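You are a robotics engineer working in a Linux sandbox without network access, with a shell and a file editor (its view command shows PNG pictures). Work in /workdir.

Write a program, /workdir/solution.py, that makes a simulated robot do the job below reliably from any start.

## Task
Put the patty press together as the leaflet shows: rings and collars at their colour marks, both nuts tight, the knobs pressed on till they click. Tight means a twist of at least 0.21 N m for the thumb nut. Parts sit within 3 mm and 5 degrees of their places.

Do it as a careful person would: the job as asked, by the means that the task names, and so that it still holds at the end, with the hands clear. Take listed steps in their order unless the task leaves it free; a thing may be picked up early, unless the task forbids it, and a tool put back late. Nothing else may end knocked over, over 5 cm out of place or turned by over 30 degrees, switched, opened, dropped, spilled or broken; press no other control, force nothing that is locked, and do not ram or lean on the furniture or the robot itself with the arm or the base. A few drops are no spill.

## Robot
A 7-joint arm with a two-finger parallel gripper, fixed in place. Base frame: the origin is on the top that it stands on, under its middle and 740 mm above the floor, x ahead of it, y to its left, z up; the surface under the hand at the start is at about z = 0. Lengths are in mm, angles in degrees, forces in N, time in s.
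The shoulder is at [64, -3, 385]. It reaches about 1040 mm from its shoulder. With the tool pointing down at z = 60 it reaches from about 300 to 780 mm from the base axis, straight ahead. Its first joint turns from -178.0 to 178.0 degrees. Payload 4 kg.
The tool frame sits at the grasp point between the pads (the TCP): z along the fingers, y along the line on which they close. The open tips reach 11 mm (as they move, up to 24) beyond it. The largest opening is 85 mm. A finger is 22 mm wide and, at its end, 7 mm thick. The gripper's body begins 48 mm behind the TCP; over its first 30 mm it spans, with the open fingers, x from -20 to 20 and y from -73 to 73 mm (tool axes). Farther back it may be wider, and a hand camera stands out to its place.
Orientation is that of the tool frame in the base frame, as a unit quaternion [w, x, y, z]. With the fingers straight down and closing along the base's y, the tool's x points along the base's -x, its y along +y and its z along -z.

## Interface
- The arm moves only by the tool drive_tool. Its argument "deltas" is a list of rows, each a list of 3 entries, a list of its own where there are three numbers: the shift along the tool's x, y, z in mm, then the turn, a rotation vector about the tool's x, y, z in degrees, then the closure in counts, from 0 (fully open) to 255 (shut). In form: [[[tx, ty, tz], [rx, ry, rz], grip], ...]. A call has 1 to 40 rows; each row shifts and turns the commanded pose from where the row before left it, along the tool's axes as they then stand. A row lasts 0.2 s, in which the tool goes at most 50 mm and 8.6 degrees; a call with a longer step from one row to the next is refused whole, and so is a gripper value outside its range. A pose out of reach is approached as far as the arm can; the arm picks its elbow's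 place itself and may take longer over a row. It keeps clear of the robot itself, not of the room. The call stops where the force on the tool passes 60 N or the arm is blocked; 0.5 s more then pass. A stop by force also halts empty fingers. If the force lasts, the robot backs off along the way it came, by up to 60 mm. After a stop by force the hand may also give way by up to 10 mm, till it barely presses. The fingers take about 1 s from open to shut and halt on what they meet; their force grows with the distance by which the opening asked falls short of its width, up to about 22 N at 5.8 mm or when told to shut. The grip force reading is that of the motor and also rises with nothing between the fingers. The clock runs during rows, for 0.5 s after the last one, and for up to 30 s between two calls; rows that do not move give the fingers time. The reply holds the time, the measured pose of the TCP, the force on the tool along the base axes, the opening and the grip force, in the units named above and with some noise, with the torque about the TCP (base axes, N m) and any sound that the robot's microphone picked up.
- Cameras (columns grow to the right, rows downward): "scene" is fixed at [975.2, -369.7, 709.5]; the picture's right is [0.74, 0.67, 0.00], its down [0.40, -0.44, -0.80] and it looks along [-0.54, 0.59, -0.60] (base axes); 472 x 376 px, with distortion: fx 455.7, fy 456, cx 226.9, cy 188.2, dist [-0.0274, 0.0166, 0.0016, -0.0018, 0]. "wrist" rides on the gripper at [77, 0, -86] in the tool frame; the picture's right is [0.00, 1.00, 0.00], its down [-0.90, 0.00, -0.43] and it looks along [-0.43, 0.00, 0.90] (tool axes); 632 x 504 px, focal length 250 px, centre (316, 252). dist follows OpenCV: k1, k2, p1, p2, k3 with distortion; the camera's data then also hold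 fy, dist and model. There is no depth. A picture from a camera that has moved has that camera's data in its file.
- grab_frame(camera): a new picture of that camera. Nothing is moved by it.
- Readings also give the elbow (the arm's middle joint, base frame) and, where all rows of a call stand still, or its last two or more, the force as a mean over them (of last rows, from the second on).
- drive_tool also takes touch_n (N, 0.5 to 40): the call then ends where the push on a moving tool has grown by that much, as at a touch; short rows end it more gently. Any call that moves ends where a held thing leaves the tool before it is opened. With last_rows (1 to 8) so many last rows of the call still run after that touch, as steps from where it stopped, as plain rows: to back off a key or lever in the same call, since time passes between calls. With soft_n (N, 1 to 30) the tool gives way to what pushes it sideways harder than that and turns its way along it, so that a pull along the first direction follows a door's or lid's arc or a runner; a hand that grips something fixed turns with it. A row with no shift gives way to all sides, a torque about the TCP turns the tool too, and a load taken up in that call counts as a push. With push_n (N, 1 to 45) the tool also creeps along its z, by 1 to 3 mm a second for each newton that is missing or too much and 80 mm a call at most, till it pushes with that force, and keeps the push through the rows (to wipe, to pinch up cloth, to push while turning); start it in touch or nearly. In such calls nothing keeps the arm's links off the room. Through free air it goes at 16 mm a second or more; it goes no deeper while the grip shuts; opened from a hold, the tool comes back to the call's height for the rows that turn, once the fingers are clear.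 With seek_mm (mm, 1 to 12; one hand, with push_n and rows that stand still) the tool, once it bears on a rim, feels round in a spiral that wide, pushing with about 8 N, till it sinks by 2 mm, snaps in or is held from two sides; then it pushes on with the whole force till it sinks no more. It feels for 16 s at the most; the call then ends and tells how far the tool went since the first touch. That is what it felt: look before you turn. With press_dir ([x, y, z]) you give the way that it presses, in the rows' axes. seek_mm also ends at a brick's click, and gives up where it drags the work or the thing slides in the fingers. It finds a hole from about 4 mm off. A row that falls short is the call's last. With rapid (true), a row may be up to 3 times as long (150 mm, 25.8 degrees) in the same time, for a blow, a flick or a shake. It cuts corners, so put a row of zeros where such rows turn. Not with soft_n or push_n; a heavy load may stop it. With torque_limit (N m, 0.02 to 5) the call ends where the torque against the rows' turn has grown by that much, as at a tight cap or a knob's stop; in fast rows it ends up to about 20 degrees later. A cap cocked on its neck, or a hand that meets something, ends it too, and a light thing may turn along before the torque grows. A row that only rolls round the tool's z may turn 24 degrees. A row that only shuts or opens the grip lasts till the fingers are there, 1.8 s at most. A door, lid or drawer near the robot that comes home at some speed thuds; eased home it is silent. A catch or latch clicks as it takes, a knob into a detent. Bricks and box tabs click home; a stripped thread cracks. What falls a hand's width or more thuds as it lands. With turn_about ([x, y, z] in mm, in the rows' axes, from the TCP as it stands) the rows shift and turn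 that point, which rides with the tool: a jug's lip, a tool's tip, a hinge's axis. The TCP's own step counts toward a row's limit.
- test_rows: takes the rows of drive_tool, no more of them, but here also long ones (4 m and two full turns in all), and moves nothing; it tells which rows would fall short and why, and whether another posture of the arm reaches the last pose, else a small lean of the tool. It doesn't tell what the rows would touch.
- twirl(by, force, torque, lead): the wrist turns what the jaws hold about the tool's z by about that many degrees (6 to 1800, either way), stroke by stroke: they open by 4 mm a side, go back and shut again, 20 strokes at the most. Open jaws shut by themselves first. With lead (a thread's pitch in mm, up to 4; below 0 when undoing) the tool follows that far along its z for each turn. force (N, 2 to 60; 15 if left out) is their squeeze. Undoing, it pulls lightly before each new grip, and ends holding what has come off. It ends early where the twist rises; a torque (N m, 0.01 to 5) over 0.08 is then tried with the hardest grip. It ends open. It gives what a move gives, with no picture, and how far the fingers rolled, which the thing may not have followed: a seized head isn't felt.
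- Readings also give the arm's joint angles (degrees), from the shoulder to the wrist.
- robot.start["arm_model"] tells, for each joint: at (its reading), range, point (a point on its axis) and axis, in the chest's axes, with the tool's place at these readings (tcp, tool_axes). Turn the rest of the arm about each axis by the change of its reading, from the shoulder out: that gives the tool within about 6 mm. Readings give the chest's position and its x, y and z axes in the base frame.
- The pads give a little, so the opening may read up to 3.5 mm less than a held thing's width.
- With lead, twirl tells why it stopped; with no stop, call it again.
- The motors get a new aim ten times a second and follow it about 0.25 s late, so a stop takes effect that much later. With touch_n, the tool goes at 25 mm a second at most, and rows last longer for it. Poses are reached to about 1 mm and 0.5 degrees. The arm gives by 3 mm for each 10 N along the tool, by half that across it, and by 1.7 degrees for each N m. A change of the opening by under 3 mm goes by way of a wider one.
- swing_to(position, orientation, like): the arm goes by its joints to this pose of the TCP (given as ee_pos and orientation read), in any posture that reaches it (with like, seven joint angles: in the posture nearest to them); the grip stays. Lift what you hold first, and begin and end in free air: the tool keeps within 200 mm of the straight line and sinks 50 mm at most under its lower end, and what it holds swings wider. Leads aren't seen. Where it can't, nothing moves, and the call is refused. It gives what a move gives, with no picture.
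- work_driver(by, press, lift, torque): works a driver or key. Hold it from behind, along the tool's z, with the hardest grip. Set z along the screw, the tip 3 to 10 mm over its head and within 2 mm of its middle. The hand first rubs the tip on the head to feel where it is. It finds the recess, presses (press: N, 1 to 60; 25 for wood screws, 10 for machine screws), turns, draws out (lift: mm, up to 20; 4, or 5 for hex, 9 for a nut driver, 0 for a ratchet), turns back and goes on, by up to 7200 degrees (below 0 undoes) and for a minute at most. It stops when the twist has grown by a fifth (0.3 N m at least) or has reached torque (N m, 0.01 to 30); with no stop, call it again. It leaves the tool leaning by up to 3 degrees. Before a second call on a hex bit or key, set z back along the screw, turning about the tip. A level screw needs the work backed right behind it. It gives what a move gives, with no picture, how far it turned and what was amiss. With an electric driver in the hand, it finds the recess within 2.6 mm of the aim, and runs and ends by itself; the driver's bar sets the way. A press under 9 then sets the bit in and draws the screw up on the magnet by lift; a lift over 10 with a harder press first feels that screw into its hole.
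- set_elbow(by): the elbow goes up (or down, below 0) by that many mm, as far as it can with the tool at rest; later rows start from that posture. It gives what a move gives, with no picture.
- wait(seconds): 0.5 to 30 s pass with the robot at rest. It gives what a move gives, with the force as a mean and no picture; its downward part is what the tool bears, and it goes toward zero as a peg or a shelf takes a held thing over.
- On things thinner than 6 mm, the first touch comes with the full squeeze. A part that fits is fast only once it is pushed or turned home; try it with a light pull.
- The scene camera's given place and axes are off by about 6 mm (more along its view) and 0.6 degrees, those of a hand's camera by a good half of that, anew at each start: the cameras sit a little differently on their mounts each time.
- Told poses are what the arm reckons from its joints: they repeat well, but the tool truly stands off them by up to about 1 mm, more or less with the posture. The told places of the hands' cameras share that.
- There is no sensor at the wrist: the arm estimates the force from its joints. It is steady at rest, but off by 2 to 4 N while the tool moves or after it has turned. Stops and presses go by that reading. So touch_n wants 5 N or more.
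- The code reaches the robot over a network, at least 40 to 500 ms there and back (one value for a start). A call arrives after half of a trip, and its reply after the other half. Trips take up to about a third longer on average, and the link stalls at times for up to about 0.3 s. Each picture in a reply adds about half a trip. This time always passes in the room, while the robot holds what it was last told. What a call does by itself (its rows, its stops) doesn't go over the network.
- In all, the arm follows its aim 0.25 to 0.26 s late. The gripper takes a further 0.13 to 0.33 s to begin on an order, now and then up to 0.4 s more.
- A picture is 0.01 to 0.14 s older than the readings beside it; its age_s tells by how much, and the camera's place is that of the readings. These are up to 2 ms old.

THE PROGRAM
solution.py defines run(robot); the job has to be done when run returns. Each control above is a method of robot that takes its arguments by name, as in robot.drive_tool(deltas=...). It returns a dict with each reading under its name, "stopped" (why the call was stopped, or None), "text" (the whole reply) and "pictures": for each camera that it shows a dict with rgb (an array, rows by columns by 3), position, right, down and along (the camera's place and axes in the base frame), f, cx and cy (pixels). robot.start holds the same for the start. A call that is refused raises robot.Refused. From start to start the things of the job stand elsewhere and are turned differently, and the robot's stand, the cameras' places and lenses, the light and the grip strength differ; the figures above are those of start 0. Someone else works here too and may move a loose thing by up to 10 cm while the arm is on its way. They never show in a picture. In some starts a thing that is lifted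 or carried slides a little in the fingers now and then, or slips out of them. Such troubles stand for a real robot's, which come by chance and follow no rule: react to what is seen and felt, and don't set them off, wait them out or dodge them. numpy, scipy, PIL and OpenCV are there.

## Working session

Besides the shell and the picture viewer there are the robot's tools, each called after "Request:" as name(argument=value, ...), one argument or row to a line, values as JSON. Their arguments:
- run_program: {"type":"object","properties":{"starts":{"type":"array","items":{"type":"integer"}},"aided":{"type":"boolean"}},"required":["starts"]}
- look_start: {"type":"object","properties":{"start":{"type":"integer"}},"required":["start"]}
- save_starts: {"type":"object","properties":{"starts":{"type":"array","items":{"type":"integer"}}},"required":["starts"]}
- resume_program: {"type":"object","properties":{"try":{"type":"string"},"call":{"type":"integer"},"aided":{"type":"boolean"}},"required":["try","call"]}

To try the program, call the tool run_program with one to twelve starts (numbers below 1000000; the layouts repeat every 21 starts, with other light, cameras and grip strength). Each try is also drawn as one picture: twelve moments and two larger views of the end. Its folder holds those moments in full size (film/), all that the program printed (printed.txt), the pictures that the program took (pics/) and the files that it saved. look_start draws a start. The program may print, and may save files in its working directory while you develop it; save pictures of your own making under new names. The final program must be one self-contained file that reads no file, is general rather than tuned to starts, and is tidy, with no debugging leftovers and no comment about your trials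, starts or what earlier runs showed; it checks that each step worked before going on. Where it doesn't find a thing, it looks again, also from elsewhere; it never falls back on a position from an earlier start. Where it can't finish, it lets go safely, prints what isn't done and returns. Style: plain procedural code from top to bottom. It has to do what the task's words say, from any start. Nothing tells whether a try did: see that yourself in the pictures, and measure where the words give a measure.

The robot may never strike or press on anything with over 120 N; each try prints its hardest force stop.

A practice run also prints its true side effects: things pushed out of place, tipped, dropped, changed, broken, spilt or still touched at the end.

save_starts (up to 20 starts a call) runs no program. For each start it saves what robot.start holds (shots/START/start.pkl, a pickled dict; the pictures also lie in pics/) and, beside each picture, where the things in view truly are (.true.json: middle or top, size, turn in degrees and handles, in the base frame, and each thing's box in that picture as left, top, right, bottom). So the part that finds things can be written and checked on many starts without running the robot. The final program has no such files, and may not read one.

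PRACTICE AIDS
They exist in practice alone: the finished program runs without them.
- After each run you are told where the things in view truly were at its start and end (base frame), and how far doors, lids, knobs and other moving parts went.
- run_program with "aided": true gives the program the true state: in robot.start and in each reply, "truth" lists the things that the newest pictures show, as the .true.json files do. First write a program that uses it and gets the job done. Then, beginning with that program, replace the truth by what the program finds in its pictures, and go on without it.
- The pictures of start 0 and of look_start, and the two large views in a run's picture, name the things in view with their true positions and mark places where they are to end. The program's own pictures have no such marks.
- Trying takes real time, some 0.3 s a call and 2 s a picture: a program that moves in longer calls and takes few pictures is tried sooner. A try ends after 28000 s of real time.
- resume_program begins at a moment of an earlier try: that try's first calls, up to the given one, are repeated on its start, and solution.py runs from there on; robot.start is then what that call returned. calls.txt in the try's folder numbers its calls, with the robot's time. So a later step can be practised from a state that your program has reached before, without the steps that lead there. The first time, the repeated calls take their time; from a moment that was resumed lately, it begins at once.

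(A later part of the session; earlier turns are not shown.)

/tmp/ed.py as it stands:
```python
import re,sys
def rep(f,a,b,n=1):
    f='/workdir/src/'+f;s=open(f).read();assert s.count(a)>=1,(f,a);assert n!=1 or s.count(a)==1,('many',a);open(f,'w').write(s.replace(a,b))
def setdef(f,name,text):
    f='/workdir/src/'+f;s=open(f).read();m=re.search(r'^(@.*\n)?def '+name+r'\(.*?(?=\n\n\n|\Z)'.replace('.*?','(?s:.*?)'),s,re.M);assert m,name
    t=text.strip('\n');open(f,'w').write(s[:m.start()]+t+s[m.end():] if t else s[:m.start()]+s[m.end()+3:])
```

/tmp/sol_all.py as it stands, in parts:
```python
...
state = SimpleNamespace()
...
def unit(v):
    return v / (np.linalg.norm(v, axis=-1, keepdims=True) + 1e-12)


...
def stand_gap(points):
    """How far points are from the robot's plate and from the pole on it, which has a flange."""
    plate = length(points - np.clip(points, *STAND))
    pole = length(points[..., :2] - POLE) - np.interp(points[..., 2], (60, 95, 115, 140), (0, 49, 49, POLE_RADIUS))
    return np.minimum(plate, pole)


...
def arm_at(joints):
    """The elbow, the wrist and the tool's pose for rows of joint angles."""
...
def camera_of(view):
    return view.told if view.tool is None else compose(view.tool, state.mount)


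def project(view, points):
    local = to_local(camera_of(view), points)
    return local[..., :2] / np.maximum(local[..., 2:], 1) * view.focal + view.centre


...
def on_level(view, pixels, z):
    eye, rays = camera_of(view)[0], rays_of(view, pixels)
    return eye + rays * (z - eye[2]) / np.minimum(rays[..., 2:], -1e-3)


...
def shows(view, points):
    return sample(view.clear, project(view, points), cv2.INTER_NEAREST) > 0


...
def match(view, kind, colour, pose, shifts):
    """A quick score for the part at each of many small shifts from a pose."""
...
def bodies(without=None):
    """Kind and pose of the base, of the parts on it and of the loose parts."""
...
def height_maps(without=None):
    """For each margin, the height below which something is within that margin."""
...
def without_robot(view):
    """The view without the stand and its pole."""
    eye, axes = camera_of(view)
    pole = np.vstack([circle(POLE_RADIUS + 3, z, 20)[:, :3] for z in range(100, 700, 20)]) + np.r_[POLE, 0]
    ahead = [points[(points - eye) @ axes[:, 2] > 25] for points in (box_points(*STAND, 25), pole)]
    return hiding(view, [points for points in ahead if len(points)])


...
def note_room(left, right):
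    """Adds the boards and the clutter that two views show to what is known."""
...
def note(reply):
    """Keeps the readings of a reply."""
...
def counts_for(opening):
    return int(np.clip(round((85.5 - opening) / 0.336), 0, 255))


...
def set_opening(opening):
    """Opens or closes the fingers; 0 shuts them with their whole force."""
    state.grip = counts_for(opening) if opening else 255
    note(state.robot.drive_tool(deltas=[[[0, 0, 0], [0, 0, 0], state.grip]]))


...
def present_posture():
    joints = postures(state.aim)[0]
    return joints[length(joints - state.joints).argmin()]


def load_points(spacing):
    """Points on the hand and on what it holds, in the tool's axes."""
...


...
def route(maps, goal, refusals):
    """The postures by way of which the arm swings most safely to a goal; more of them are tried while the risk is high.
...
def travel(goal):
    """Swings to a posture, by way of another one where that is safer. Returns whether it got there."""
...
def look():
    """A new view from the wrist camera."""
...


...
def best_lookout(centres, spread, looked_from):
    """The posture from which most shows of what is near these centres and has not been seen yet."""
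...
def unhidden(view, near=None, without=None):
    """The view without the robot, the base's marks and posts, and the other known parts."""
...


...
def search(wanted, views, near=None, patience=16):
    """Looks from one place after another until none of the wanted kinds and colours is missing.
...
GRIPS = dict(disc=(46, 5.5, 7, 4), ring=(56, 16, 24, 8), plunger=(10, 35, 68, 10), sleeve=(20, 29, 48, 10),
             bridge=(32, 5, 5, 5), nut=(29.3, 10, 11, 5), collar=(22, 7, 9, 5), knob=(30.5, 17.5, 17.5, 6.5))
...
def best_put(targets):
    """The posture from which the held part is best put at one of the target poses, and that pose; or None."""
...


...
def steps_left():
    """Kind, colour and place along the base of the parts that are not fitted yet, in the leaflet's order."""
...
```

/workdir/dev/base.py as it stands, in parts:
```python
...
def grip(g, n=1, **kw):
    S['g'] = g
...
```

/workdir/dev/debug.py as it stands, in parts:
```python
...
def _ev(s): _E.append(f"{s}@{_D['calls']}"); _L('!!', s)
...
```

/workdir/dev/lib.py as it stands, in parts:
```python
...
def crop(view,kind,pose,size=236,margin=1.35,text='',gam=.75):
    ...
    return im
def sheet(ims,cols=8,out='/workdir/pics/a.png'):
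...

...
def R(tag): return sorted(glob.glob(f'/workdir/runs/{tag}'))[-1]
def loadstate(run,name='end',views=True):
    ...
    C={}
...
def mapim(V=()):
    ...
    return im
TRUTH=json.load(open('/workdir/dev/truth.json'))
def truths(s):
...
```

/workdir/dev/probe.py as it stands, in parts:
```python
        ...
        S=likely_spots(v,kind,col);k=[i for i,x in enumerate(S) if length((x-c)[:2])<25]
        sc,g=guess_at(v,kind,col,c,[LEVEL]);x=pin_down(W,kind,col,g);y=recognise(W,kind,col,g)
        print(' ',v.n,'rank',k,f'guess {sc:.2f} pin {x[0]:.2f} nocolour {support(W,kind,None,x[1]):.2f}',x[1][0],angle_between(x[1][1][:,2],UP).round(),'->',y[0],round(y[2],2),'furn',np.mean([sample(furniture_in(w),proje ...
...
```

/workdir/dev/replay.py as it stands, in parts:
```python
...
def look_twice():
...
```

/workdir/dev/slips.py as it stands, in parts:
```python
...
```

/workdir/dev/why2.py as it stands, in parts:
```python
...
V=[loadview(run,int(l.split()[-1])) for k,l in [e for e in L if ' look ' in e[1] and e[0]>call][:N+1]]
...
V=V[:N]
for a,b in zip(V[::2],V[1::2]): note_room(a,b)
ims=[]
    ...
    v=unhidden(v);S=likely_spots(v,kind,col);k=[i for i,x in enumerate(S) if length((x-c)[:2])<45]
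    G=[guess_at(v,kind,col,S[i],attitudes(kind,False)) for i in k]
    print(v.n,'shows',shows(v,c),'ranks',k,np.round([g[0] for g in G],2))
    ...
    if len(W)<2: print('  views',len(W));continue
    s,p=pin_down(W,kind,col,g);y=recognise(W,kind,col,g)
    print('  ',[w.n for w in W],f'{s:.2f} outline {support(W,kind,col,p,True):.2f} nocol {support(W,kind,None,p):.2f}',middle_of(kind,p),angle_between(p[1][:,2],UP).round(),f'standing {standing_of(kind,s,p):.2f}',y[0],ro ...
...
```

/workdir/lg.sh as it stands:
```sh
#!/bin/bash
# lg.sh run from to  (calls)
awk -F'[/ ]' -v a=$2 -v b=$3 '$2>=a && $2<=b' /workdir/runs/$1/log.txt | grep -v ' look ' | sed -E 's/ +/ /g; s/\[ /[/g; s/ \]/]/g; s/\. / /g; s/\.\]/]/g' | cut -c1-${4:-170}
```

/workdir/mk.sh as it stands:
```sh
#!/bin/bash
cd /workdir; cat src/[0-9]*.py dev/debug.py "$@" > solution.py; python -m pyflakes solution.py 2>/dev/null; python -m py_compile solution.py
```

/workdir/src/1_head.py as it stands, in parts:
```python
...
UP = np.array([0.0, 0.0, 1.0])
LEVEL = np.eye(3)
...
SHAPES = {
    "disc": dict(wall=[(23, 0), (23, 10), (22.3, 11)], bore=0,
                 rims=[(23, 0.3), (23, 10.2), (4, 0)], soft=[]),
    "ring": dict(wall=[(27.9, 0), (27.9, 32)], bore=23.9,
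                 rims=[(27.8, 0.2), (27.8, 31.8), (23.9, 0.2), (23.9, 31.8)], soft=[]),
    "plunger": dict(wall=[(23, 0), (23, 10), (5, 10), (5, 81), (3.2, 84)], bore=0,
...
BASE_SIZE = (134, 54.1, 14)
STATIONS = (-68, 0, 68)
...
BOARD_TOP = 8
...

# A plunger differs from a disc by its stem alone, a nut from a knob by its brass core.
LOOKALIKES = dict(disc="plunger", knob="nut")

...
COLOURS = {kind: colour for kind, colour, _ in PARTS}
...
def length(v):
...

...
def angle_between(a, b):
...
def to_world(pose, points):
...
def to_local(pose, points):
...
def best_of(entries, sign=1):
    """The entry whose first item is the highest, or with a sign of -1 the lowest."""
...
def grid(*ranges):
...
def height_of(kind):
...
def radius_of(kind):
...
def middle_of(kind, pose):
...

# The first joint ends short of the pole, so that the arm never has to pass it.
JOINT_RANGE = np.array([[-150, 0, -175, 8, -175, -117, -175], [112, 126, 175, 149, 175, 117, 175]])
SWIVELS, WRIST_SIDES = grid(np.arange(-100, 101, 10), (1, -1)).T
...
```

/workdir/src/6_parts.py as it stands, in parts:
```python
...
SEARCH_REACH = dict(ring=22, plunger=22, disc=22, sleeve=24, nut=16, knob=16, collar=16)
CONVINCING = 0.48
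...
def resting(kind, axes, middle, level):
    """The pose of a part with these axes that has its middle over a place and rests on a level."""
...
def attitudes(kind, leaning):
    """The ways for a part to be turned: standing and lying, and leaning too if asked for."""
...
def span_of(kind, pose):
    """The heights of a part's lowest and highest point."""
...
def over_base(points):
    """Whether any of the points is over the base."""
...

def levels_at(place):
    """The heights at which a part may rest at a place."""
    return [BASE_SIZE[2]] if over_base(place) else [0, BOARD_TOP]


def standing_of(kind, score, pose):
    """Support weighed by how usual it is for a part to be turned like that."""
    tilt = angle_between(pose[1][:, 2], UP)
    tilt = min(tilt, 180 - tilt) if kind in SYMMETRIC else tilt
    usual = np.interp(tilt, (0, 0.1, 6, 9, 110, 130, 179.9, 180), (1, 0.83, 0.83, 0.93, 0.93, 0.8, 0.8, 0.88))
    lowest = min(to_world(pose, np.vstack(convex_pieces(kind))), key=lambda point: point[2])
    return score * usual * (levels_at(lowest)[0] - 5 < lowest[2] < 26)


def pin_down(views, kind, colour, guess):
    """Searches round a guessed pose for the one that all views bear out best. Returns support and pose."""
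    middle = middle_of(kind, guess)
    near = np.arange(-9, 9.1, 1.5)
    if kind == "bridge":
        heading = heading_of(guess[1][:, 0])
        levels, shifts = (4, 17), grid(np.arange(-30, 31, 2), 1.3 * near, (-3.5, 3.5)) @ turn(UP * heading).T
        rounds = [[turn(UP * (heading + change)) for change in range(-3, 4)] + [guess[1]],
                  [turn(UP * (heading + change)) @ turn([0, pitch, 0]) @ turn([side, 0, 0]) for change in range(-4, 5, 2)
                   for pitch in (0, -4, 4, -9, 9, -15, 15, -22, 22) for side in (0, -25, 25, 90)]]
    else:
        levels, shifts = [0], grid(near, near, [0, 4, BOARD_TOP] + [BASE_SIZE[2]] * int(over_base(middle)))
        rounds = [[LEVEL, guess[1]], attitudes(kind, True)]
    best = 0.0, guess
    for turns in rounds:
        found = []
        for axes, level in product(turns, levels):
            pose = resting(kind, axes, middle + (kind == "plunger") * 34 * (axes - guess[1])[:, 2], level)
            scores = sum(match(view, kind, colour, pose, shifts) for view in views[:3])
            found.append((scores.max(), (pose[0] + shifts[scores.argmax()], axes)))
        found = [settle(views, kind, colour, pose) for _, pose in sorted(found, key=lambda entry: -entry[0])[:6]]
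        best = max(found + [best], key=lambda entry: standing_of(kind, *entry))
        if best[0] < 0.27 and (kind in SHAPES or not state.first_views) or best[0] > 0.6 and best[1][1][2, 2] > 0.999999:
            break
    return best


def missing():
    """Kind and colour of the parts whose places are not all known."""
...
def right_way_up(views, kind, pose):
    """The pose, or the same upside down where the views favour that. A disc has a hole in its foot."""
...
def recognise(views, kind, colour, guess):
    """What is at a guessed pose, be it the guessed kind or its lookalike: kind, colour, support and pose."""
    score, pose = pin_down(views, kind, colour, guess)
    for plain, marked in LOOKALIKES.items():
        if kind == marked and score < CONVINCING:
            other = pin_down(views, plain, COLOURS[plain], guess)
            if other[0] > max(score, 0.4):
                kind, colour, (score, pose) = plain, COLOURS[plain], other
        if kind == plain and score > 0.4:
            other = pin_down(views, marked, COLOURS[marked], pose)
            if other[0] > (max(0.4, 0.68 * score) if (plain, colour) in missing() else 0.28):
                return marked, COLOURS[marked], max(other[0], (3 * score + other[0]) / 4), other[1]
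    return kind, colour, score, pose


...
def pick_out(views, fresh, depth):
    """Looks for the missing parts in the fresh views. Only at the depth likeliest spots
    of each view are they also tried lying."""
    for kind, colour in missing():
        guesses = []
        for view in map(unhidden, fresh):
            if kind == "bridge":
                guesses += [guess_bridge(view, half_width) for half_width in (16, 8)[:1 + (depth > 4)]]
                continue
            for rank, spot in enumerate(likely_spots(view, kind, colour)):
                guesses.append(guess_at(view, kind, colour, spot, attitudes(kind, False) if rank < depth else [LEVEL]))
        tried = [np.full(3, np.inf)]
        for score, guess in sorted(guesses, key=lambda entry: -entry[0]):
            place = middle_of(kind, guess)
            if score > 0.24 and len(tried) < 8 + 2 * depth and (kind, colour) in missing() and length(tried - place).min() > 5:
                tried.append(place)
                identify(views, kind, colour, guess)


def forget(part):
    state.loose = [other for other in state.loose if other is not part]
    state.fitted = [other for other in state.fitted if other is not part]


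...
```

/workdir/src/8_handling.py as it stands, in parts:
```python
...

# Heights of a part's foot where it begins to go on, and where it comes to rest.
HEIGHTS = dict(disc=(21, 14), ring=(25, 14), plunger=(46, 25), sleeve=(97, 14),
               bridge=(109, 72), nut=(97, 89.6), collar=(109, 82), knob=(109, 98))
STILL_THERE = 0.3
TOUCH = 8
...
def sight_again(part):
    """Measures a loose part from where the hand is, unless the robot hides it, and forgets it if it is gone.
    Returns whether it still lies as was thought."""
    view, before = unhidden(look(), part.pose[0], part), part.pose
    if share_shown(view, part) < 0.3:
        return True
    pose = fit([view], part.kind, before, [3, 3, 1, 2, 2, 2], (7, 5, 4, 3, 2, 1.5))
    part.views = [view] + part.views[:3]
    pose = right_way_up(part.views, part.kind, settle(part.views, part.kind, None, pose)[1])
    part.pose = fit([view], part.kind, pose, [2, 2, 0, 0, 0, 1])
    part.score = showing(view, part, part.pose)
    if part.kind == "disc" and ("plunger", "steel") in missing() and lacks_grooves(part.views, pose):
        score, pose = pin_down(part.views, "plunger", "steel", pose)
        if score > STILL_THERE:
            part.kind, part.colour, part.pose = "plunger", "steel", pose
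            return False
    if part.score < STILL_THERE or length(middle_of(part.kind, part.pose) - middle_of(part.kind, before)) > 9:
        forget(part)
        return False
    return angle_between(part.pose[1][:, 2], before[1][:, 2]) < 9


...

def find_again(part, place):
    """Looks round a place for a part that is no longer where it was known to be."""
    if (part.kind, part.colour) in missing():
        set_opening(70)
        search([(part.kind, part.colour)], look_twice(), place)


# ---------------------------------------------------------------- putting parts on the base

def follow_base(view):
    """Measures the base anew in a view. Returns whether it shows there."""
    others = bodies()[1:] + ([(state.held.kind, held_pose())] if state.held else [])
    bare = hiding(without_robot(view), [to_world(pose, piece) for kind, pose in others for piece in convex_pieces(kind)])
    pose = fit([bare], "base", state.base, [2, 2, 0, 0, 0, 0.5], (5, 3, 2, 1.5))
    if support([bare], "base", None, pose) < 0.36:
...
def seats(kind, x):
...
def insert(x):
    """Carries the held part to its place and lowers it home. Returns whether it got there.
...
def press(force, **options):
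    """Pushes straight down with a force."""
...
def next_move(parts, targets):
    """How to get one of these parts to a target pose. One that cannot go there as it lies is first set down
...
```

```bash
cd /workdir && ./lg.sh 023_start117 605 642 190 | grep -v drive; grep -h 'side\|force' runs/023_start117/printed.txt | head -3; cd dev; python - <<'E'
from lib import *
r=R('023_start117');loadstate(r,'end',False);print(state.border)
im=mapim()[100:650,350:850];s=np.array(Image.open(sorted(glob.glob(r+'/film/*'))[-1]).convert('RGB'));s=cv2.resize(s,(int(s.shape[1]*550/s.shape[0]),550))
Image.fromarray(np.hstack([im,s])).save('/workdir/pics/a.png')
E
```

```text
1157/605 swing [-102 483 161] [82 55 -36 80 18 62 -1] dq 1 w 69.9
1159/606 swing [121 676 216] [84 60 -1 44 -1 75 -10] dq 0 w 69.9
1165/610 swing [296 263 194] [54 30 -1 114 12 45 15] dq 0 w 69.9
1167/613 REFUSED swing_to it found no way there; nothing moved {'position': [-24.99388268917238, -48.69442126487874, 472.42390433923913], 'orientation': [-0.2995631558192719, 0.6562010966780
1167/613 REFUSED swing_to it found no way there; nothing moved {'position': [80.54215098952892, -186.0693977033586, 423.81875596637065], 'orientation': [0.30666694869432565, 0.79775461246475
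1167/613 REFUSED swing_to it found no way there; nothing moved {'position': [8.470981885866024, -91.1496431269973, 431.768998155042], 'orientation': [-0.11904461346370684, 0.6723228374829353
1167/613 REFUSED swing_to it found no way there; nothing moved {'position': [-16.663674808424105, -48.574268742505495, 467.2903496451659], 'orientation': [0.13018011461544776, 0.780108886944
1167/613 REFUSED swing_to it found no way there; nothing moved {'position': [43.150012263223715, -61.27222579585249, 327.0155395190081], 'orientation': [-0.16577541758613507, 0.8221389844728
1167/613 REFUSED swing_to it found no way there; nothing moved {'position': [23.739905868050414, -46.05754425691174, 379.0828315993741], 'orientation': [-0.21415657137148703, 0.5838233081905
1167/613 REFUSED swing_to it found no way there; nothing moved {'position': [-24.93028542396104, -18.124981365455923, 464.1263508168474], 'orientation': [-0.22791117256598448, 0.709562128967
1196/614 swing [176 -24 269] [49 24 -8 140 24 66 -36] dq 0 w 69.9
1196/614 REFUSED swing_to it found no way there; nothing moved {'position': [92.60387741256727, 89.54002773040938, 437.1838648796113], 'orientation': [-0.5434525935159931, 0.7961332521992417
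1196/614 REFUSED swing_to it found no way there; nothing moved {'position': [17.672213304012075, -98.08590032414389, 451.94509066547823], 'orientation': [0.08838607768600401, -0.650657676992
1196/614 REFUSED swing_to it found no way there; nothing moved {'position': [13.419782020518937, -117.36046577542487, 459.07542257201374], 'orientation': [0.06328226790538369, 0.737237958211
1196/614 REFUSED swing_to it found no way there; nothing moved {'position': [19.605528150835454, 19.966040722520106, 372.1339044734574], 'orientation': [-0.21240185728100924, 0.8678195732164
1196/614 REFUSED swing_to it found no way there; nothing moved {'position': [-21.165184427949328, -7.482017917898631, 472.3261769242294], 'orientation': [-0.20776352306919288, 0.766344446685
1196/614 REFUSED swing_to it found no way there; nothing moved {'position': [-23.421368347379428, -33.25481736534303, 472.5955346998843], 'orientation': [-0.08453062776641267, 0.758547173612
1196/614 REFUSED swing_to it found no way there; nothing moved {'position': [-27.715321228384937, -15.258367145186348, 470.59982574805804], 'orientation': [0.22470784162630114, 0.68177046605
1196/614 REFUSED swing_to it found no way there; nothing moved {'position': [-10.516417952481618, -89.27880353895151, 482.373357637802], 'orientation': [0.2635019149929654, 0.765141511808167
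1196/614 REFUSED swing_to it found no way there; nothing moved {'position': [41.95783376708346, -68.63141096981299, 370.01087410123984], 'orientation': [0.2159925644054015, 0.814781628465324
1196/614 REFUSED swing_to it found no way there; nothing moved {'position': [-20.27607963220038, 41.437932683019, 470.7200824481871], 'orientation': [-0.3110958374349852, 0.7665180451965942,
1230/615 swing [188 -37 289] [34 14 -16 140 27 68 -32] dq 0 w 69.9
1230/615 REFUSED swing_to it found no way there; nothing moved {'position': [-17.268028792819734, 44.97804600940961, 467.86581062484214], 'orientation': [-0.3155611541911394, 0.7775037775804
1230/615 REFUSED swing_to it found no way there; nothing moved {'position': [55.969890814699596, 82.60495302412102, 397.6427729329496], 'orientation': [-0.15423586087662644, 0.74279882934912
1230/615 REFUSED swing_to it found no way there; nothing moved {'position': [-24.90764458046715, 0.011676115720362645, 468.7607420243479], 'orientation': [0.28039486209229236, 0.570460081919
1230/615 REFUSED swing_to it found no way there; nothing moved {'position': [-12.788386865105622, -67.23618065054768, 454.43054455848767], 'orientation': [-0.07020256573619044, 0.75917685620
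1230/615 REFUSED swing_to it found no way there; nothing moved {'position': [-14.153155732585162, -108.93270232387124, 473.6358839301839], 'orientation': [-0.0007584125264713217, 0.742655590
1230/615 REFUSED swing_to it found no way there; nothing moved {'position': [11.697854571748053, 40.94058040968926, 401.0688862335278], 'orientation': [-0.12206678993805109, 0.82533270126032
1254/616 swing [161 62 265] [0 8 12 141 -18 60 32] dq 2 w 69.9
1254/616 REFUSED swing_to it found no way there; nothing moved {'position': [-17.12095748025746, 21.42951383694944, 462.07936353685466], 'orientation': [-0.41340134294067193, 0.6939616878372
1254/616 !! travelfail
1262/620 swing [-129 -42 527] [-36 7 39 142 45 109 17] dq 2 w 69.9
1266/621 swing [-234 73 333] [-92 11 61 141 57 49 46] dq 2 w 69.9
1272/622 swing [-210 47 228] [-155 8 47 145 143 -21 -1] dq 25 w 69.9
1280/626 swing [-218 -84 226] [-137 10 40 143 135 -23 10] dq 49 the force on the tool passed its limit at 60 N (the readings are from after the stop); the commanded pose is now the measured 
1282/627 swing [-242 25 237] [-143 11 54 140 144 -24 -9] dq 6 w 65.5
1282/627 !! travelfail
1291/631 swing [-284 -36 254] [-107 13 67 146 100 -2 -16] dq 8 the force on the tool passed its limit at 65 N (the readings are from after the stop); the commanded pose is now the measured o
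1294/632 swing [-210 47 228] [-155 8 47 145 143 -22 -1] dq 5 w 64.9
1294/632 !! travelfail
1302/636 swing [-218 -84 221] [-139 12 38 142 136 -23 1] dq 47 the force on the tool passed its limit at 60 N (the readings are from after the stop); the commanded pose is now the measured o
1303/637 swing [-242 25 237] [-145 10 51 140 145 -24 -10] dq 4 w 65.5
1303/637 !! travelfail
1313/641 swing [129 -182 277] [-92 7 28 142 144 -58 6] dq 1 w 69.5
1317/642 swing [260 174 310] [-12 8 -1 141 128 -59 69] dq 1 w 69.5
0
```

View /workdir/pics/a.png

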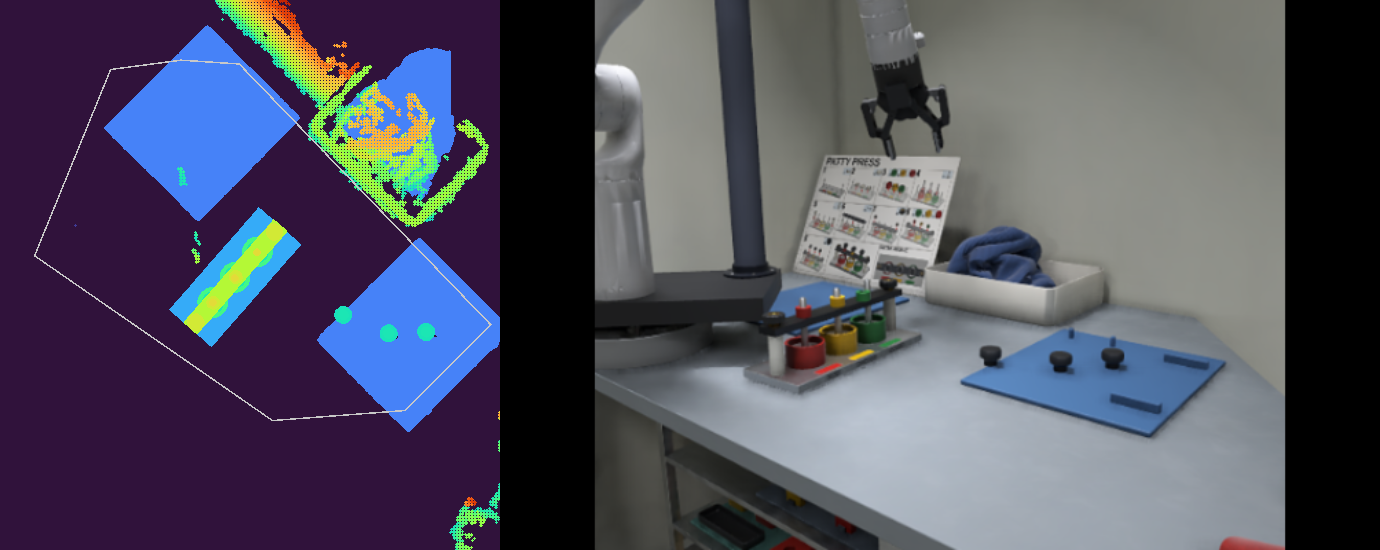

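```bash
cd /workdir && python - <<'E'
import glob,re,numpy as np
for r in sorted(glob.glob('runs/02*')):
    J=np.array([[float(x) for x in re.findall(r'\[(.*?)\]',l)[1].split()] for l in open(r+'/log.txt') if ' swing ' in l])
    dq=[int(re.search(r'dq (\d+)',l).group(1)) for l in open(r+'/log.txt') if ' swing ' in l]
    print(r[5:],'L',int(r.split('start')[1])%21,'j1',J[:,0].min(),J[:,0].max(),'j2',J[:,1].min(),'j6<0',(J[:,5]<0).sum(),'refused',open(r+'/log.txt').read().count('REFUSED'),'dq',sorted(dq)[-2:])
E
./lg.sh 023_start117 208 232 150 | grep -v drive
```

```text
020_start114 L 9 j1 -32.0 74.0 j2 12.0 j6<0 5 refused 11 dq [4, 4]
020_start117 L 12 j1 32.0 93.0 j2 15.0 j6<0 3 refused 1 dq [4, 49]
020_start118 L 13 j1 9.0 83.0 j2 17.0 j6<0 3 refused 1 dq [3, 3]
020_start124 L 19 j1 -1.0 85.0 j2 14.0 j6<0 0 refused 0 dq [4, 5]
021_start105 L 0 j1 -13.0 88.0 j2 15.0 j6<0 4 refused 1 dq [4, 71]
021_start107 L 2 j1 -48.0 72.0 j2 12.0 j6<0 2 refused 1 dq [3, 4]
021_start111 L 6 j1 5.0 90.0 j2 15.0 j6<0 2 refused 2 dq [4, 5]
021_start115 L 10 j1 8.0 86.0 j2 28.0 j6<0 3 refused 2 dq [4, 7]
021_start120 L 15 j1 4.0 91.0 j2 14.0 j6<0 0 refused 2 dq [3, 4]
021_start121 L 16 j1 22.0 91.0 j2 16.0 j6<0 2 refused 0 dq [4, 5]
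021_start122 L 17 j1 17.0 90.0 j2 24.0 j6<0 0 refused 0 dq [3, 3]
021_start125 L 20 j1 13.0 80.0 j2 12.0 j6<0 0 refused 0 dq [2, 2]
021_start129 L 3 j1 11.0 84.0 j2 22.0 j6<0 6 refused 10 dq [3, 4]
021_start130 L 4 j1 -12.0 85.0 j2 7.0 j6<0 1 refused 0 dq [3, 5]
021_start137 L 11 j1 -3.0 87.0 j2 16.0 j6<0 5 refused 11 dq [5, 9]
021_start144 L 18 j1 10.0 81.0 j2 20.0 j6<0 6 refused 44 dq [4, 6]
022_start107 L 2 j1 -41.0 79.0 j2 10.0 j6<0 1 refused 0 dq [4, 4]
022_start121 L 16 j1 17.0 88.0 j2 8.0 j6<0 5 refused 1 dq [5, 5]
022_start130 L 4 j1 -13.0 84.0 j2 11.0 j6<0 3 refused 0 dq [4, 5]
022_start131 L 5 j1 6.0 84.0 j2 20.0 j6<0 3 refused 1 dq [5, 7]
022_start132 L 6 j1 10.0 91.0 j2 15.0 j6<0 3 refused 10 dq [5, 5]
022_start133 L 7 j1 17.0 90.0 j2 19.0 j6<0 1 refused 0 dq [4, 4]
022_start134 L 8 j1 8.0 82.0 j2 25.0 j6<0 0 refused 0 dq [3, 4]
022_start135 L 9 j1 -32.0 73.0 j2 12.0 j6<0 3 refused 15 dq [3, 3]
022_start137 L 11 j1 3.0 82.0 j2 12.0 j6<0 3 refused 2 dq [5, 5]
022_start138 L 12 j1 42.0 97.0 j2 15.0 j6<0 4 refused 9 dq [5, 6]
022_start140 L 14 j1 10.0 85.0 j2 25.0 j6<0 0 refused 0 dq [4, 4]
022_start148 L 1 j1 0.0 85.0 j2 15.0 j6<0 2 refused 1 dq [4, 4]
023_start105 L 0 j1 -13.0 89.0 j2 7.0 j6<0 9 refused 35 dq [5, 5]
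023_start107 L 2 j1 -51.0 79.0 j2 12.0 j6<0 0 refused 0 dq [3, 3]
023_start111 L 6 j1 -1.0 90.0 j2 11.0 j6<0 5 refused 0 dq [5, 5]
023_start114 L 9 j1 -48.0 73.0 j2 10.0 j6<0 4 refused 3 dq [4, 5]
023_start117 L 12 j1 -155.0 98.0 j2 7.0 j6<0 15 refused 68 dq [47, 49]
023_start121 L 16 j1 0.0 88.0 j2 8.0 j6<0 12 refused 2 dq [5, 6]
023_start130 L 4 j1 -6.0 86.0 j2 8.0 j6<0 4 refused 1 dq [4, 4]
023_start131 L 5 j1 -2.0 87.0 j2 6.0 j6<0 0 refused 0 dq [4, 5]
350/209 base True d [0.2 0.3] 0.06
350/209 held True plunger [-27.1 0.5 74.2] t156.0 s0.50 was 0.50 d [0.1 -0.1 -0]
354/211 foot [106.5 319.9 24.7] 0.1
357/214 base True d [-0.1 -0] -0.04
357/214 fitted True plunger [-2 -0.5 25] t0.0 s0.56
357/214 == PUT plunger steel 68 cpu 71
357/214 pick plunger [-310.6 71.4 0] t0.0 s0.70 cost 24 lean 34 w 10 to [300 320 3] 0.0
373/215 swing [-163 249 175] [68 54 -56 118 15 40 82] dq 1 w 22.9
377/216 swing [-306 78 220] [93 72 -90 123 60 49 25] dq 4 w 22.9
377/217 sight True plunger [-310.3 72.6 0] t0.0 s0.30 d [0.3 1.2 0]
379/219 sight True plunger [-310.2 73.2 0] t0.0 s0.82 d [0.1 0.6 -0]
388/224 swing [-208 368 232] [60 53 -70 118 44 24 8] dq 2 w 10.1
390/225 swing [152 442 218] [34 32 -39 130 39 -3 2] dq 2 w 10.1
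390/226 held True plunger [-34.5 0.1 65.3] t146.0 s0.80 was 0.80 d [0.1 0 0]
397/229 !! setdown True
```

```bash
cd /workdir/dev && cat > /tmp/e4.py <<'E'
import sys; sys.path.insert(0,'/workdir/dev')
from ed import *
rep('1_head.py',"# The first joint ends short of the pole, so that the arm never has to pass it.\nJOINT_RANGE = np.array([[-150,","# The first joint ends short of the pole and of the robot's back, so that the arm never has to pass them.\nJOINT_RANGE = np.array([[-85,")
f='6_parts.py'
rep(f,"if kind == marked and score < CONVINCING:","if kind == marked and score < CONVINCING and (plain, COLOURS[plain]) in missing():")
setdef(f,'guess_at','''
def guess_at(view, kind, colour, spot, turns, level):
    """The best match near a spot among these ways for the part to rest on a level, as score and pose."""
    eye = camera_of(view)[0]
    pace = 1.7 * max(eye[2] - spot[2], 100) / view.focal
    shifts = grid(*[np.arange(-SEARCH_REACH[kind], SEARCH_REACH[kind], pace)] * 2, [0])
    found = []
    for axes in turns:
        pose = resting(kind, axes, spot, level)
        heart = to_world(pose, UP * 8) if kind == "plunger" else middle_of(kind, pose)
        pose = pose[0] + on_level(view, project(view, spot), heart[2]) - heart, axes
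        scores = match(view, kind, colour, pose, shifts)
        found.append((scores.max(), (pose[0] + shifts[scores.argmax()], axes)))
    return best_of(found)
''')
rep(f,"                guesses.append(guess_at(view, kind, colour, spot, attitudes(kind, False) if rank < depth else [LEVEL]))",
"                turns = attitudes(kind, False) if rank < depth else [LEVEL]\n                guesses.append(guess_at(view, kind, colour, spot, turns, np.mean(levels_at(spot))))")
rep(f,'''def forget(part):''','''def pick_out_perched(views, kind, colour):
    """Looks for a round part that has come to rest on top of the fitted ones."""
    levels = {BASE_SIZE[2]} | {round(span_of(*body)[1]) for body in bodies()[1:1 + len(state.fitted)]
                               if body[0] in ("disc", "ring", "bridge")}
    spots = to_world(state.base, grid(np.arange(-120, 121, 30), (-30, 0, 30), list(levels)))
    guesses = [guess_at(max(views, key=lambda view: shows(view, spot) / length(camera_of(view)[0] - spot)),
                        kind, colour, spot + 8 * UP, attitudes(kind, True), spot[2]) for spot in spots]
    taken = [middle_of(*body) for body in bodies() if body[0] == kind or COLOURS.get(body[0]) == colour == "black"]
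    guesses = [guess for _, guess in sorted(guesses, key=lambda entry: -entry[0])
               if all(length(middle - middle_of(kind, guess)) > 14 for middle in taken)]
    score, pose = best_of([pin_down(views, kind, colour, guess) for guess in guesses[:8]] + [(0.0, None)])
    if score > CONVINCING - 0.06:
        pose = right_way_up(views, kind, pose)
        state.loose.append(SimpleNamespace(kind=kind, colour=colour, pose=pose, views=views, score=score))


def forget(part):'''.replace('pin_down','settle'))
setdef('8_handling.py','find_again','''
def find_again(part, place):
    """Looks round a place for a part that is no longer where it was known to be, and then on top of the press."""
    wanted = part.kind, part.colour
    if wanted in missing():
        set_opening(70)
        search([wanted], look_twice(), place, patience=8)
    if wanted in missing() and part.kind in SHAPES:
        views = []
        for _ in range(4):
            travel(best_lookout(to_world(state.base, grid(STATIONS, [0], [0])), 15, [view.tool for view in views]))
            views.append(without_robot(look()))
        pick_out_perched(views, *wanted)
''')
E
python /tmp/e4.py; sed -i 's/attitudes(kind,False)) for i in k/attitudes(kind,False),np.mean(levels_at(S[i]))) for i in k/' why2.py; sed -i 's/guess_at(v,kind,col,c,\[LEVEL\])/guess_at(v,kind,col,c,[LEVEL],4)/' probe.py
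cat > t31.py <<'E'
# t31.py RUN CALL kind colour out : perched search on the 4 later views that show the base best
import sys
sys.argv[5:5]=['0','0','0','24']
exec(open('why2.py').read().split('ims=[]')[0].replace('for a,b in zip(V[::2],V[1::2]): note_room(a,b)',''))
B=to_world(state.base,grid(np.arange(-120,121,30),(-30,0,30),[40]))
W=sorted([without_robot(v) for v in V[::2]],key=lambda v:-shows(v,B).mean()**2/length(camera_of(v)[0]-state.base[0]))[:4]
n=len(state.loose);t=time.time();pick_out_perched(W,kind,col);print(sys.argv[1],kind,[w.n for w in W],round(time.time()-t),'s')
if len(state.loose)>n:
    p=state.loose[-1];print(middle_of(kind,p.pose),angle_between(p.pose[1][:,2],UP),p.score);sheet([crop(w,kind,p.pose,200) for w in W],4,sys.argv[9])
    m=next_move([p],seats(kind,steps_left()[0][2]));print(m and (m.cost,m.grip.lean,m.targets[0][0]))
E
rm /tmp/w?.png; python t31.py 023_start111 188 ring green /tmp/w1.png > /tmp/w1 2>&1 & python t31.py 023_start117 568 collar green /tmp/w2.png > /tmp/w2 2>&1 & python t31.py 023_start130 299 plunger steel /tmp/w3.png >/tmp/w3 2>&1 & python t31.py 023_start131 197 plunger steel /tmp/w4.png > /tmp/w4 2>&1 &  python t31.py 023_start114 666 knob black /tmp/w5.png > /tmp/w5 2>&1 & N=4 python replay.py 023_start131 197 plunger p > /tmp/w6 2>&1 & wait; cat /tmp/w[1-6]; python -c "
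from PIL import Image;import numpy as np,glob
Image.fromarray(np.vstack([np.array(Image.open(f)) for f in sorted(glob.glob('/tmp/w?.png'))])).save('/workdir/pics/a.png')"; nproc
```

```text
023_start111 ring [70, 72, 68, 78] 17 s
[243.4  222.28  36.  ] 20.31140872914848 0.4235136553338523
(np.float64(8.623856770282902), 7, array([255.91, 212.87,  14.  ]))
023_start117 collar [170, 172, 174, 192] 10 s
023_start130 plunger [112, 114, 116, 118] 29 s
023_start131 plunger [77, 75, 71, 73] 29 s
023_start114 knob [224, 236, 226, 228] 29 s
missing [('plunger', 'steel')] views [71, 72, 73, 74]
[4] 20s []
sleeve [432.04 212.2    0.  ] 0.0 0.7
(np.float64(4.651975435504552), 0, 20, np.float64(0.00027739761396188554))
plunger [420.64 250.27  26.87] 106.9 0.46
(np.float64(69.62349393029712), 65, 10, np.float64(0.0))
rss 251
2
```

View /workdir/pics/a.png

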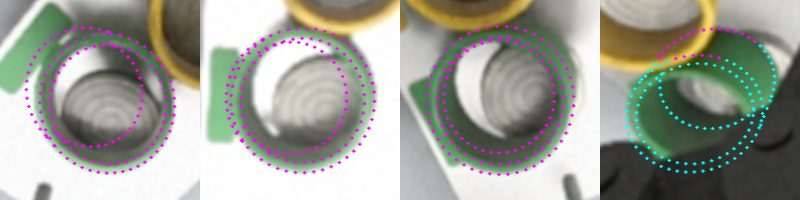

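```bash
cd /workdir/dev && cat > /tmp/e5.py <<'E'
import sys; sys.path.insert(0,'/workdir/dev')
from ed import *
f='6_parts.py'
setdef(f,'levels_at','''
def levels_at(place):
    """The heights at which a part may rest at a place, lowest first."""
    if not over_base(place):
        return [0, BOARD_TOP]
    x, y, _ = to_local(state.base, place)
    below = [part.kind for part in state.fitted if part.kind in ("disc", "ring", "bridge")
             and np.hypot((x - part.pose[0][0]) * (part.kind in SHAPES), y) < radius_of(part.kind) + 12]
    return [BASE_SIZE[2]] + sorted({HEIGHTS[kind][1] + height_of(kind) for kind in below})
''')
rep(f,"    return score * usual * (levels_at(lowest)[0] - 5 < lowest[2] < 26)","    return score * usual * (levels_at(lowest)[0] - 5 < lowest[2] < levels_at(middle_of(kind, pose))[-1] + 18)")
rep(f,"[0, 4, BOARD_TOP] + [BASE_SIZE[2]] * int(over_base(middle)))","list({0, 4, BOARD_TOP, *levels_at(middle)}))")
rep(f,"turns, np.mean(levels_at(spot))))","turns, max(levels_at(spot)[0], BOARD_TOP / 2)))")
setdef(f,'pick_out_perched','''
def pick_out_perched(views, kind, colour):
    """Looks for a round part that has come to rest on top of the fitted ones."""
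    taken = [middle_of(*body) for body in bodies() if body[0] == kind or COLOURS.get(body[0]) == colour == "black"]
    guesses = []
    for spot in to_world(state.base, grid(np.arange(-125, 126, 25), (-25, 0, 25), [50])):
        view = max(views, key=lambda view: shows(view, spot) / length(camera_of(view)[0] - spot))
        guesses += [guess_at(view, kind, colour, np.r_[spot[:2], level + 8], attitudes(kind, True), level)
                    for level in levels_at(spot)]
    guesses = [pose for _, pose in sorted(guesses, key=lambda entry: -entry[0]) if is_apart(kind, pose, taken)]
    found = [pin_down(views, kind, colour, guess) for guess in guesses[:6]]
    score, pose = best_of([entry for entry in found if is_apart(kind, entry[1], taken)] + [(0.0, None)])
    if score > CONVINCING - 0.06:
        pose = right_way_up(views, kind, pose)
        state.loose.append(SimpleNamespace(kind=kind, colour=colour, pose=pose, views=views, score=score))


def is_apart(kind, pose, places):
    return all(length(place - middle_of(kind, pose)) > 14 for place in places)
''')
h='''# Heights of a part's foot where it begins to go on, and where it comes to rest.
HEIGHTS = dict(disc=(21, 14), ring=(25, 14), plunger=(46, 25), sleeve=(97, 14),
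               bridge=(109, 72), nut=(97, 89.6), collar=(109, 82), knob=(109, 98))
'''
rep('8_handling.py',h,'')
rep('1_head.py','# A plunger differs from',h+'\n# A plunger differs from')
E
python /tmp/e5.py
rm /tmp/w?.png; (python t31.py 023_start111 188 ring green /tmp/w1.png > /tmp/w1 2>&1 ; python t31.py 023_start117 568 collar green /tmp/w2.png > /tmp/w2 2>&1) & python t31.py 023_start130 299 plunger steel /tmp/w3.png >/tmp/w3 2>&1 ; wait; cat /tmp/w[1-3]; python near.py 023_start117 78 359 170 180 60; python -c "
from PIL import Image;import numpy as np,glob
Image.fromarray(np.vstack([np.array(Image.open(f)) for f in sorted(glob.glob('/tmp/w?.png'))]+[np.array(Image.open('/workdir/pics/a.png').resize((800,267)))])).save('/workdir/pics/a.png')"
```

```text
023_start111 ring [70, 72, 68, 78] 6 s
[246.02 223.72  36.76] 14.881484246798083 0.6118219101795801
(np.float64(9.084605339866071), 7, array([255.91, 212.87,  14.  ]))
023_start117 collar [170, 172, 174, 192] 4 s
[ 78.18 358.76  89.  ] 0.0 0.6789941684245493
(np.float64(8.690170277458954), 0, array([ 53.24, 365.  ,  82.  ]))
023_start130 plunger [112, 114, 116, 118] 17 s
```

View /workdir/pics/a.png

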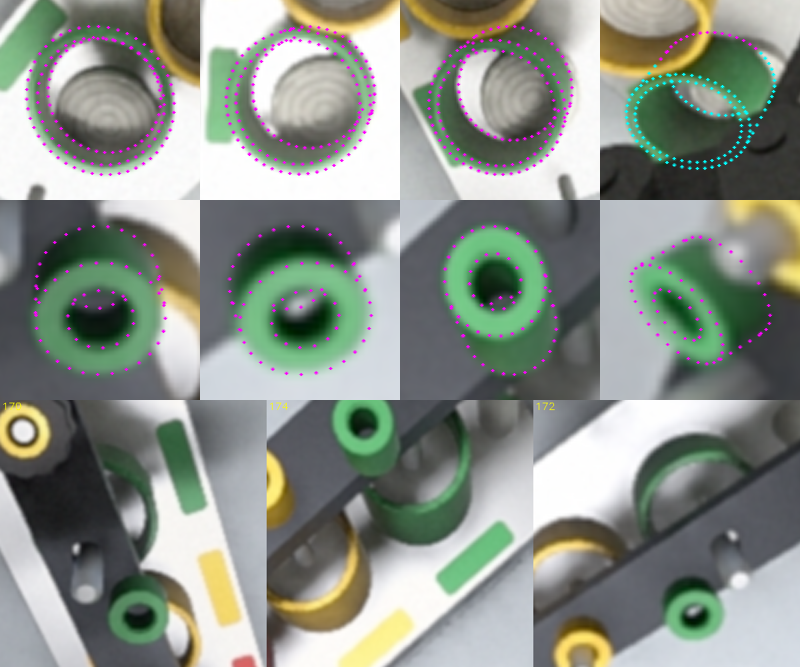

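```bash
cd /workdir && cat > /tmp/e6.py <<'E'
import sys; sys.path.insert(0,'/workdir/dev')
from ed import *
rep('8_handling.py',"    view, before = unhidden(look(), part.pose[0], part), part.pose\n","    before = part.pose\n    view = without_robot(look()) if over_base(before[0]) else unhidden(look(), before[0], part)\n")
E
python /tmp/e6.py; cat > dev/drop.py <<'E'

# ======== DEV ONLY: drops some parts on purpose, to practise recovery ========
_rng = None; _dropped = set(); _co = carry_over
def carry_over(x):
    global _rng
    _rng = _rng or np.random.default_rng(int(abs(state.mount[0]).sum() * 1e4))
    kind = state.held.kind; key = (kind, x); first = key not in _dropped; _dropped.add(key)
    way = first and _rng.random() < _PDROP.get(kind, .15) and best_put(seats(kind, x))
    if way:
        path = [present_posture()] + list(route(height_maps(), way[0], 0))
        q = np.vstack([np.linspace(a, b, 30) for a, b in zip(path, path[1:])]); k = int(_rng.uniform(.05, .8) * len(q))
        P = arm_at(q)[2]; pts = to_world((P[0][k], P[1][k]), load_points(12.))
        if stand_gap(pts).min() > 50 and pts[:, 2].min() > 125 and travel(q[k]):
            d = unit((P[0][k + 5] - P[0][k]) * [1, 1, 0]) @ state.tool[1] * 20; g = counts_for(GRIPS[kind][0] + 14); z = [0, 0, 0]
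            r = [0, _rng.uniform(-4, 4) * (.2 if kind == 'bridge' else 1), 0]
            note(state.robot.drive_tool(deltas=[[d.tolist(), r, g]] * 3 + [[z, z, g]] * 2 + [[(-d).tolist(), [-a for a in r], g]] * 3 + [[z, z, 255]]))
            state.aim = state.tool; _ev('DROP ' + kind); travel(way[0]); return None
    return _co(x)
_PDROP = dict(bridge=.4, nut=.25, knob=.2, plunger=.4, sleeve=.25)
E
./mk.sh dev/drop.py
```

```text
(no output)
```

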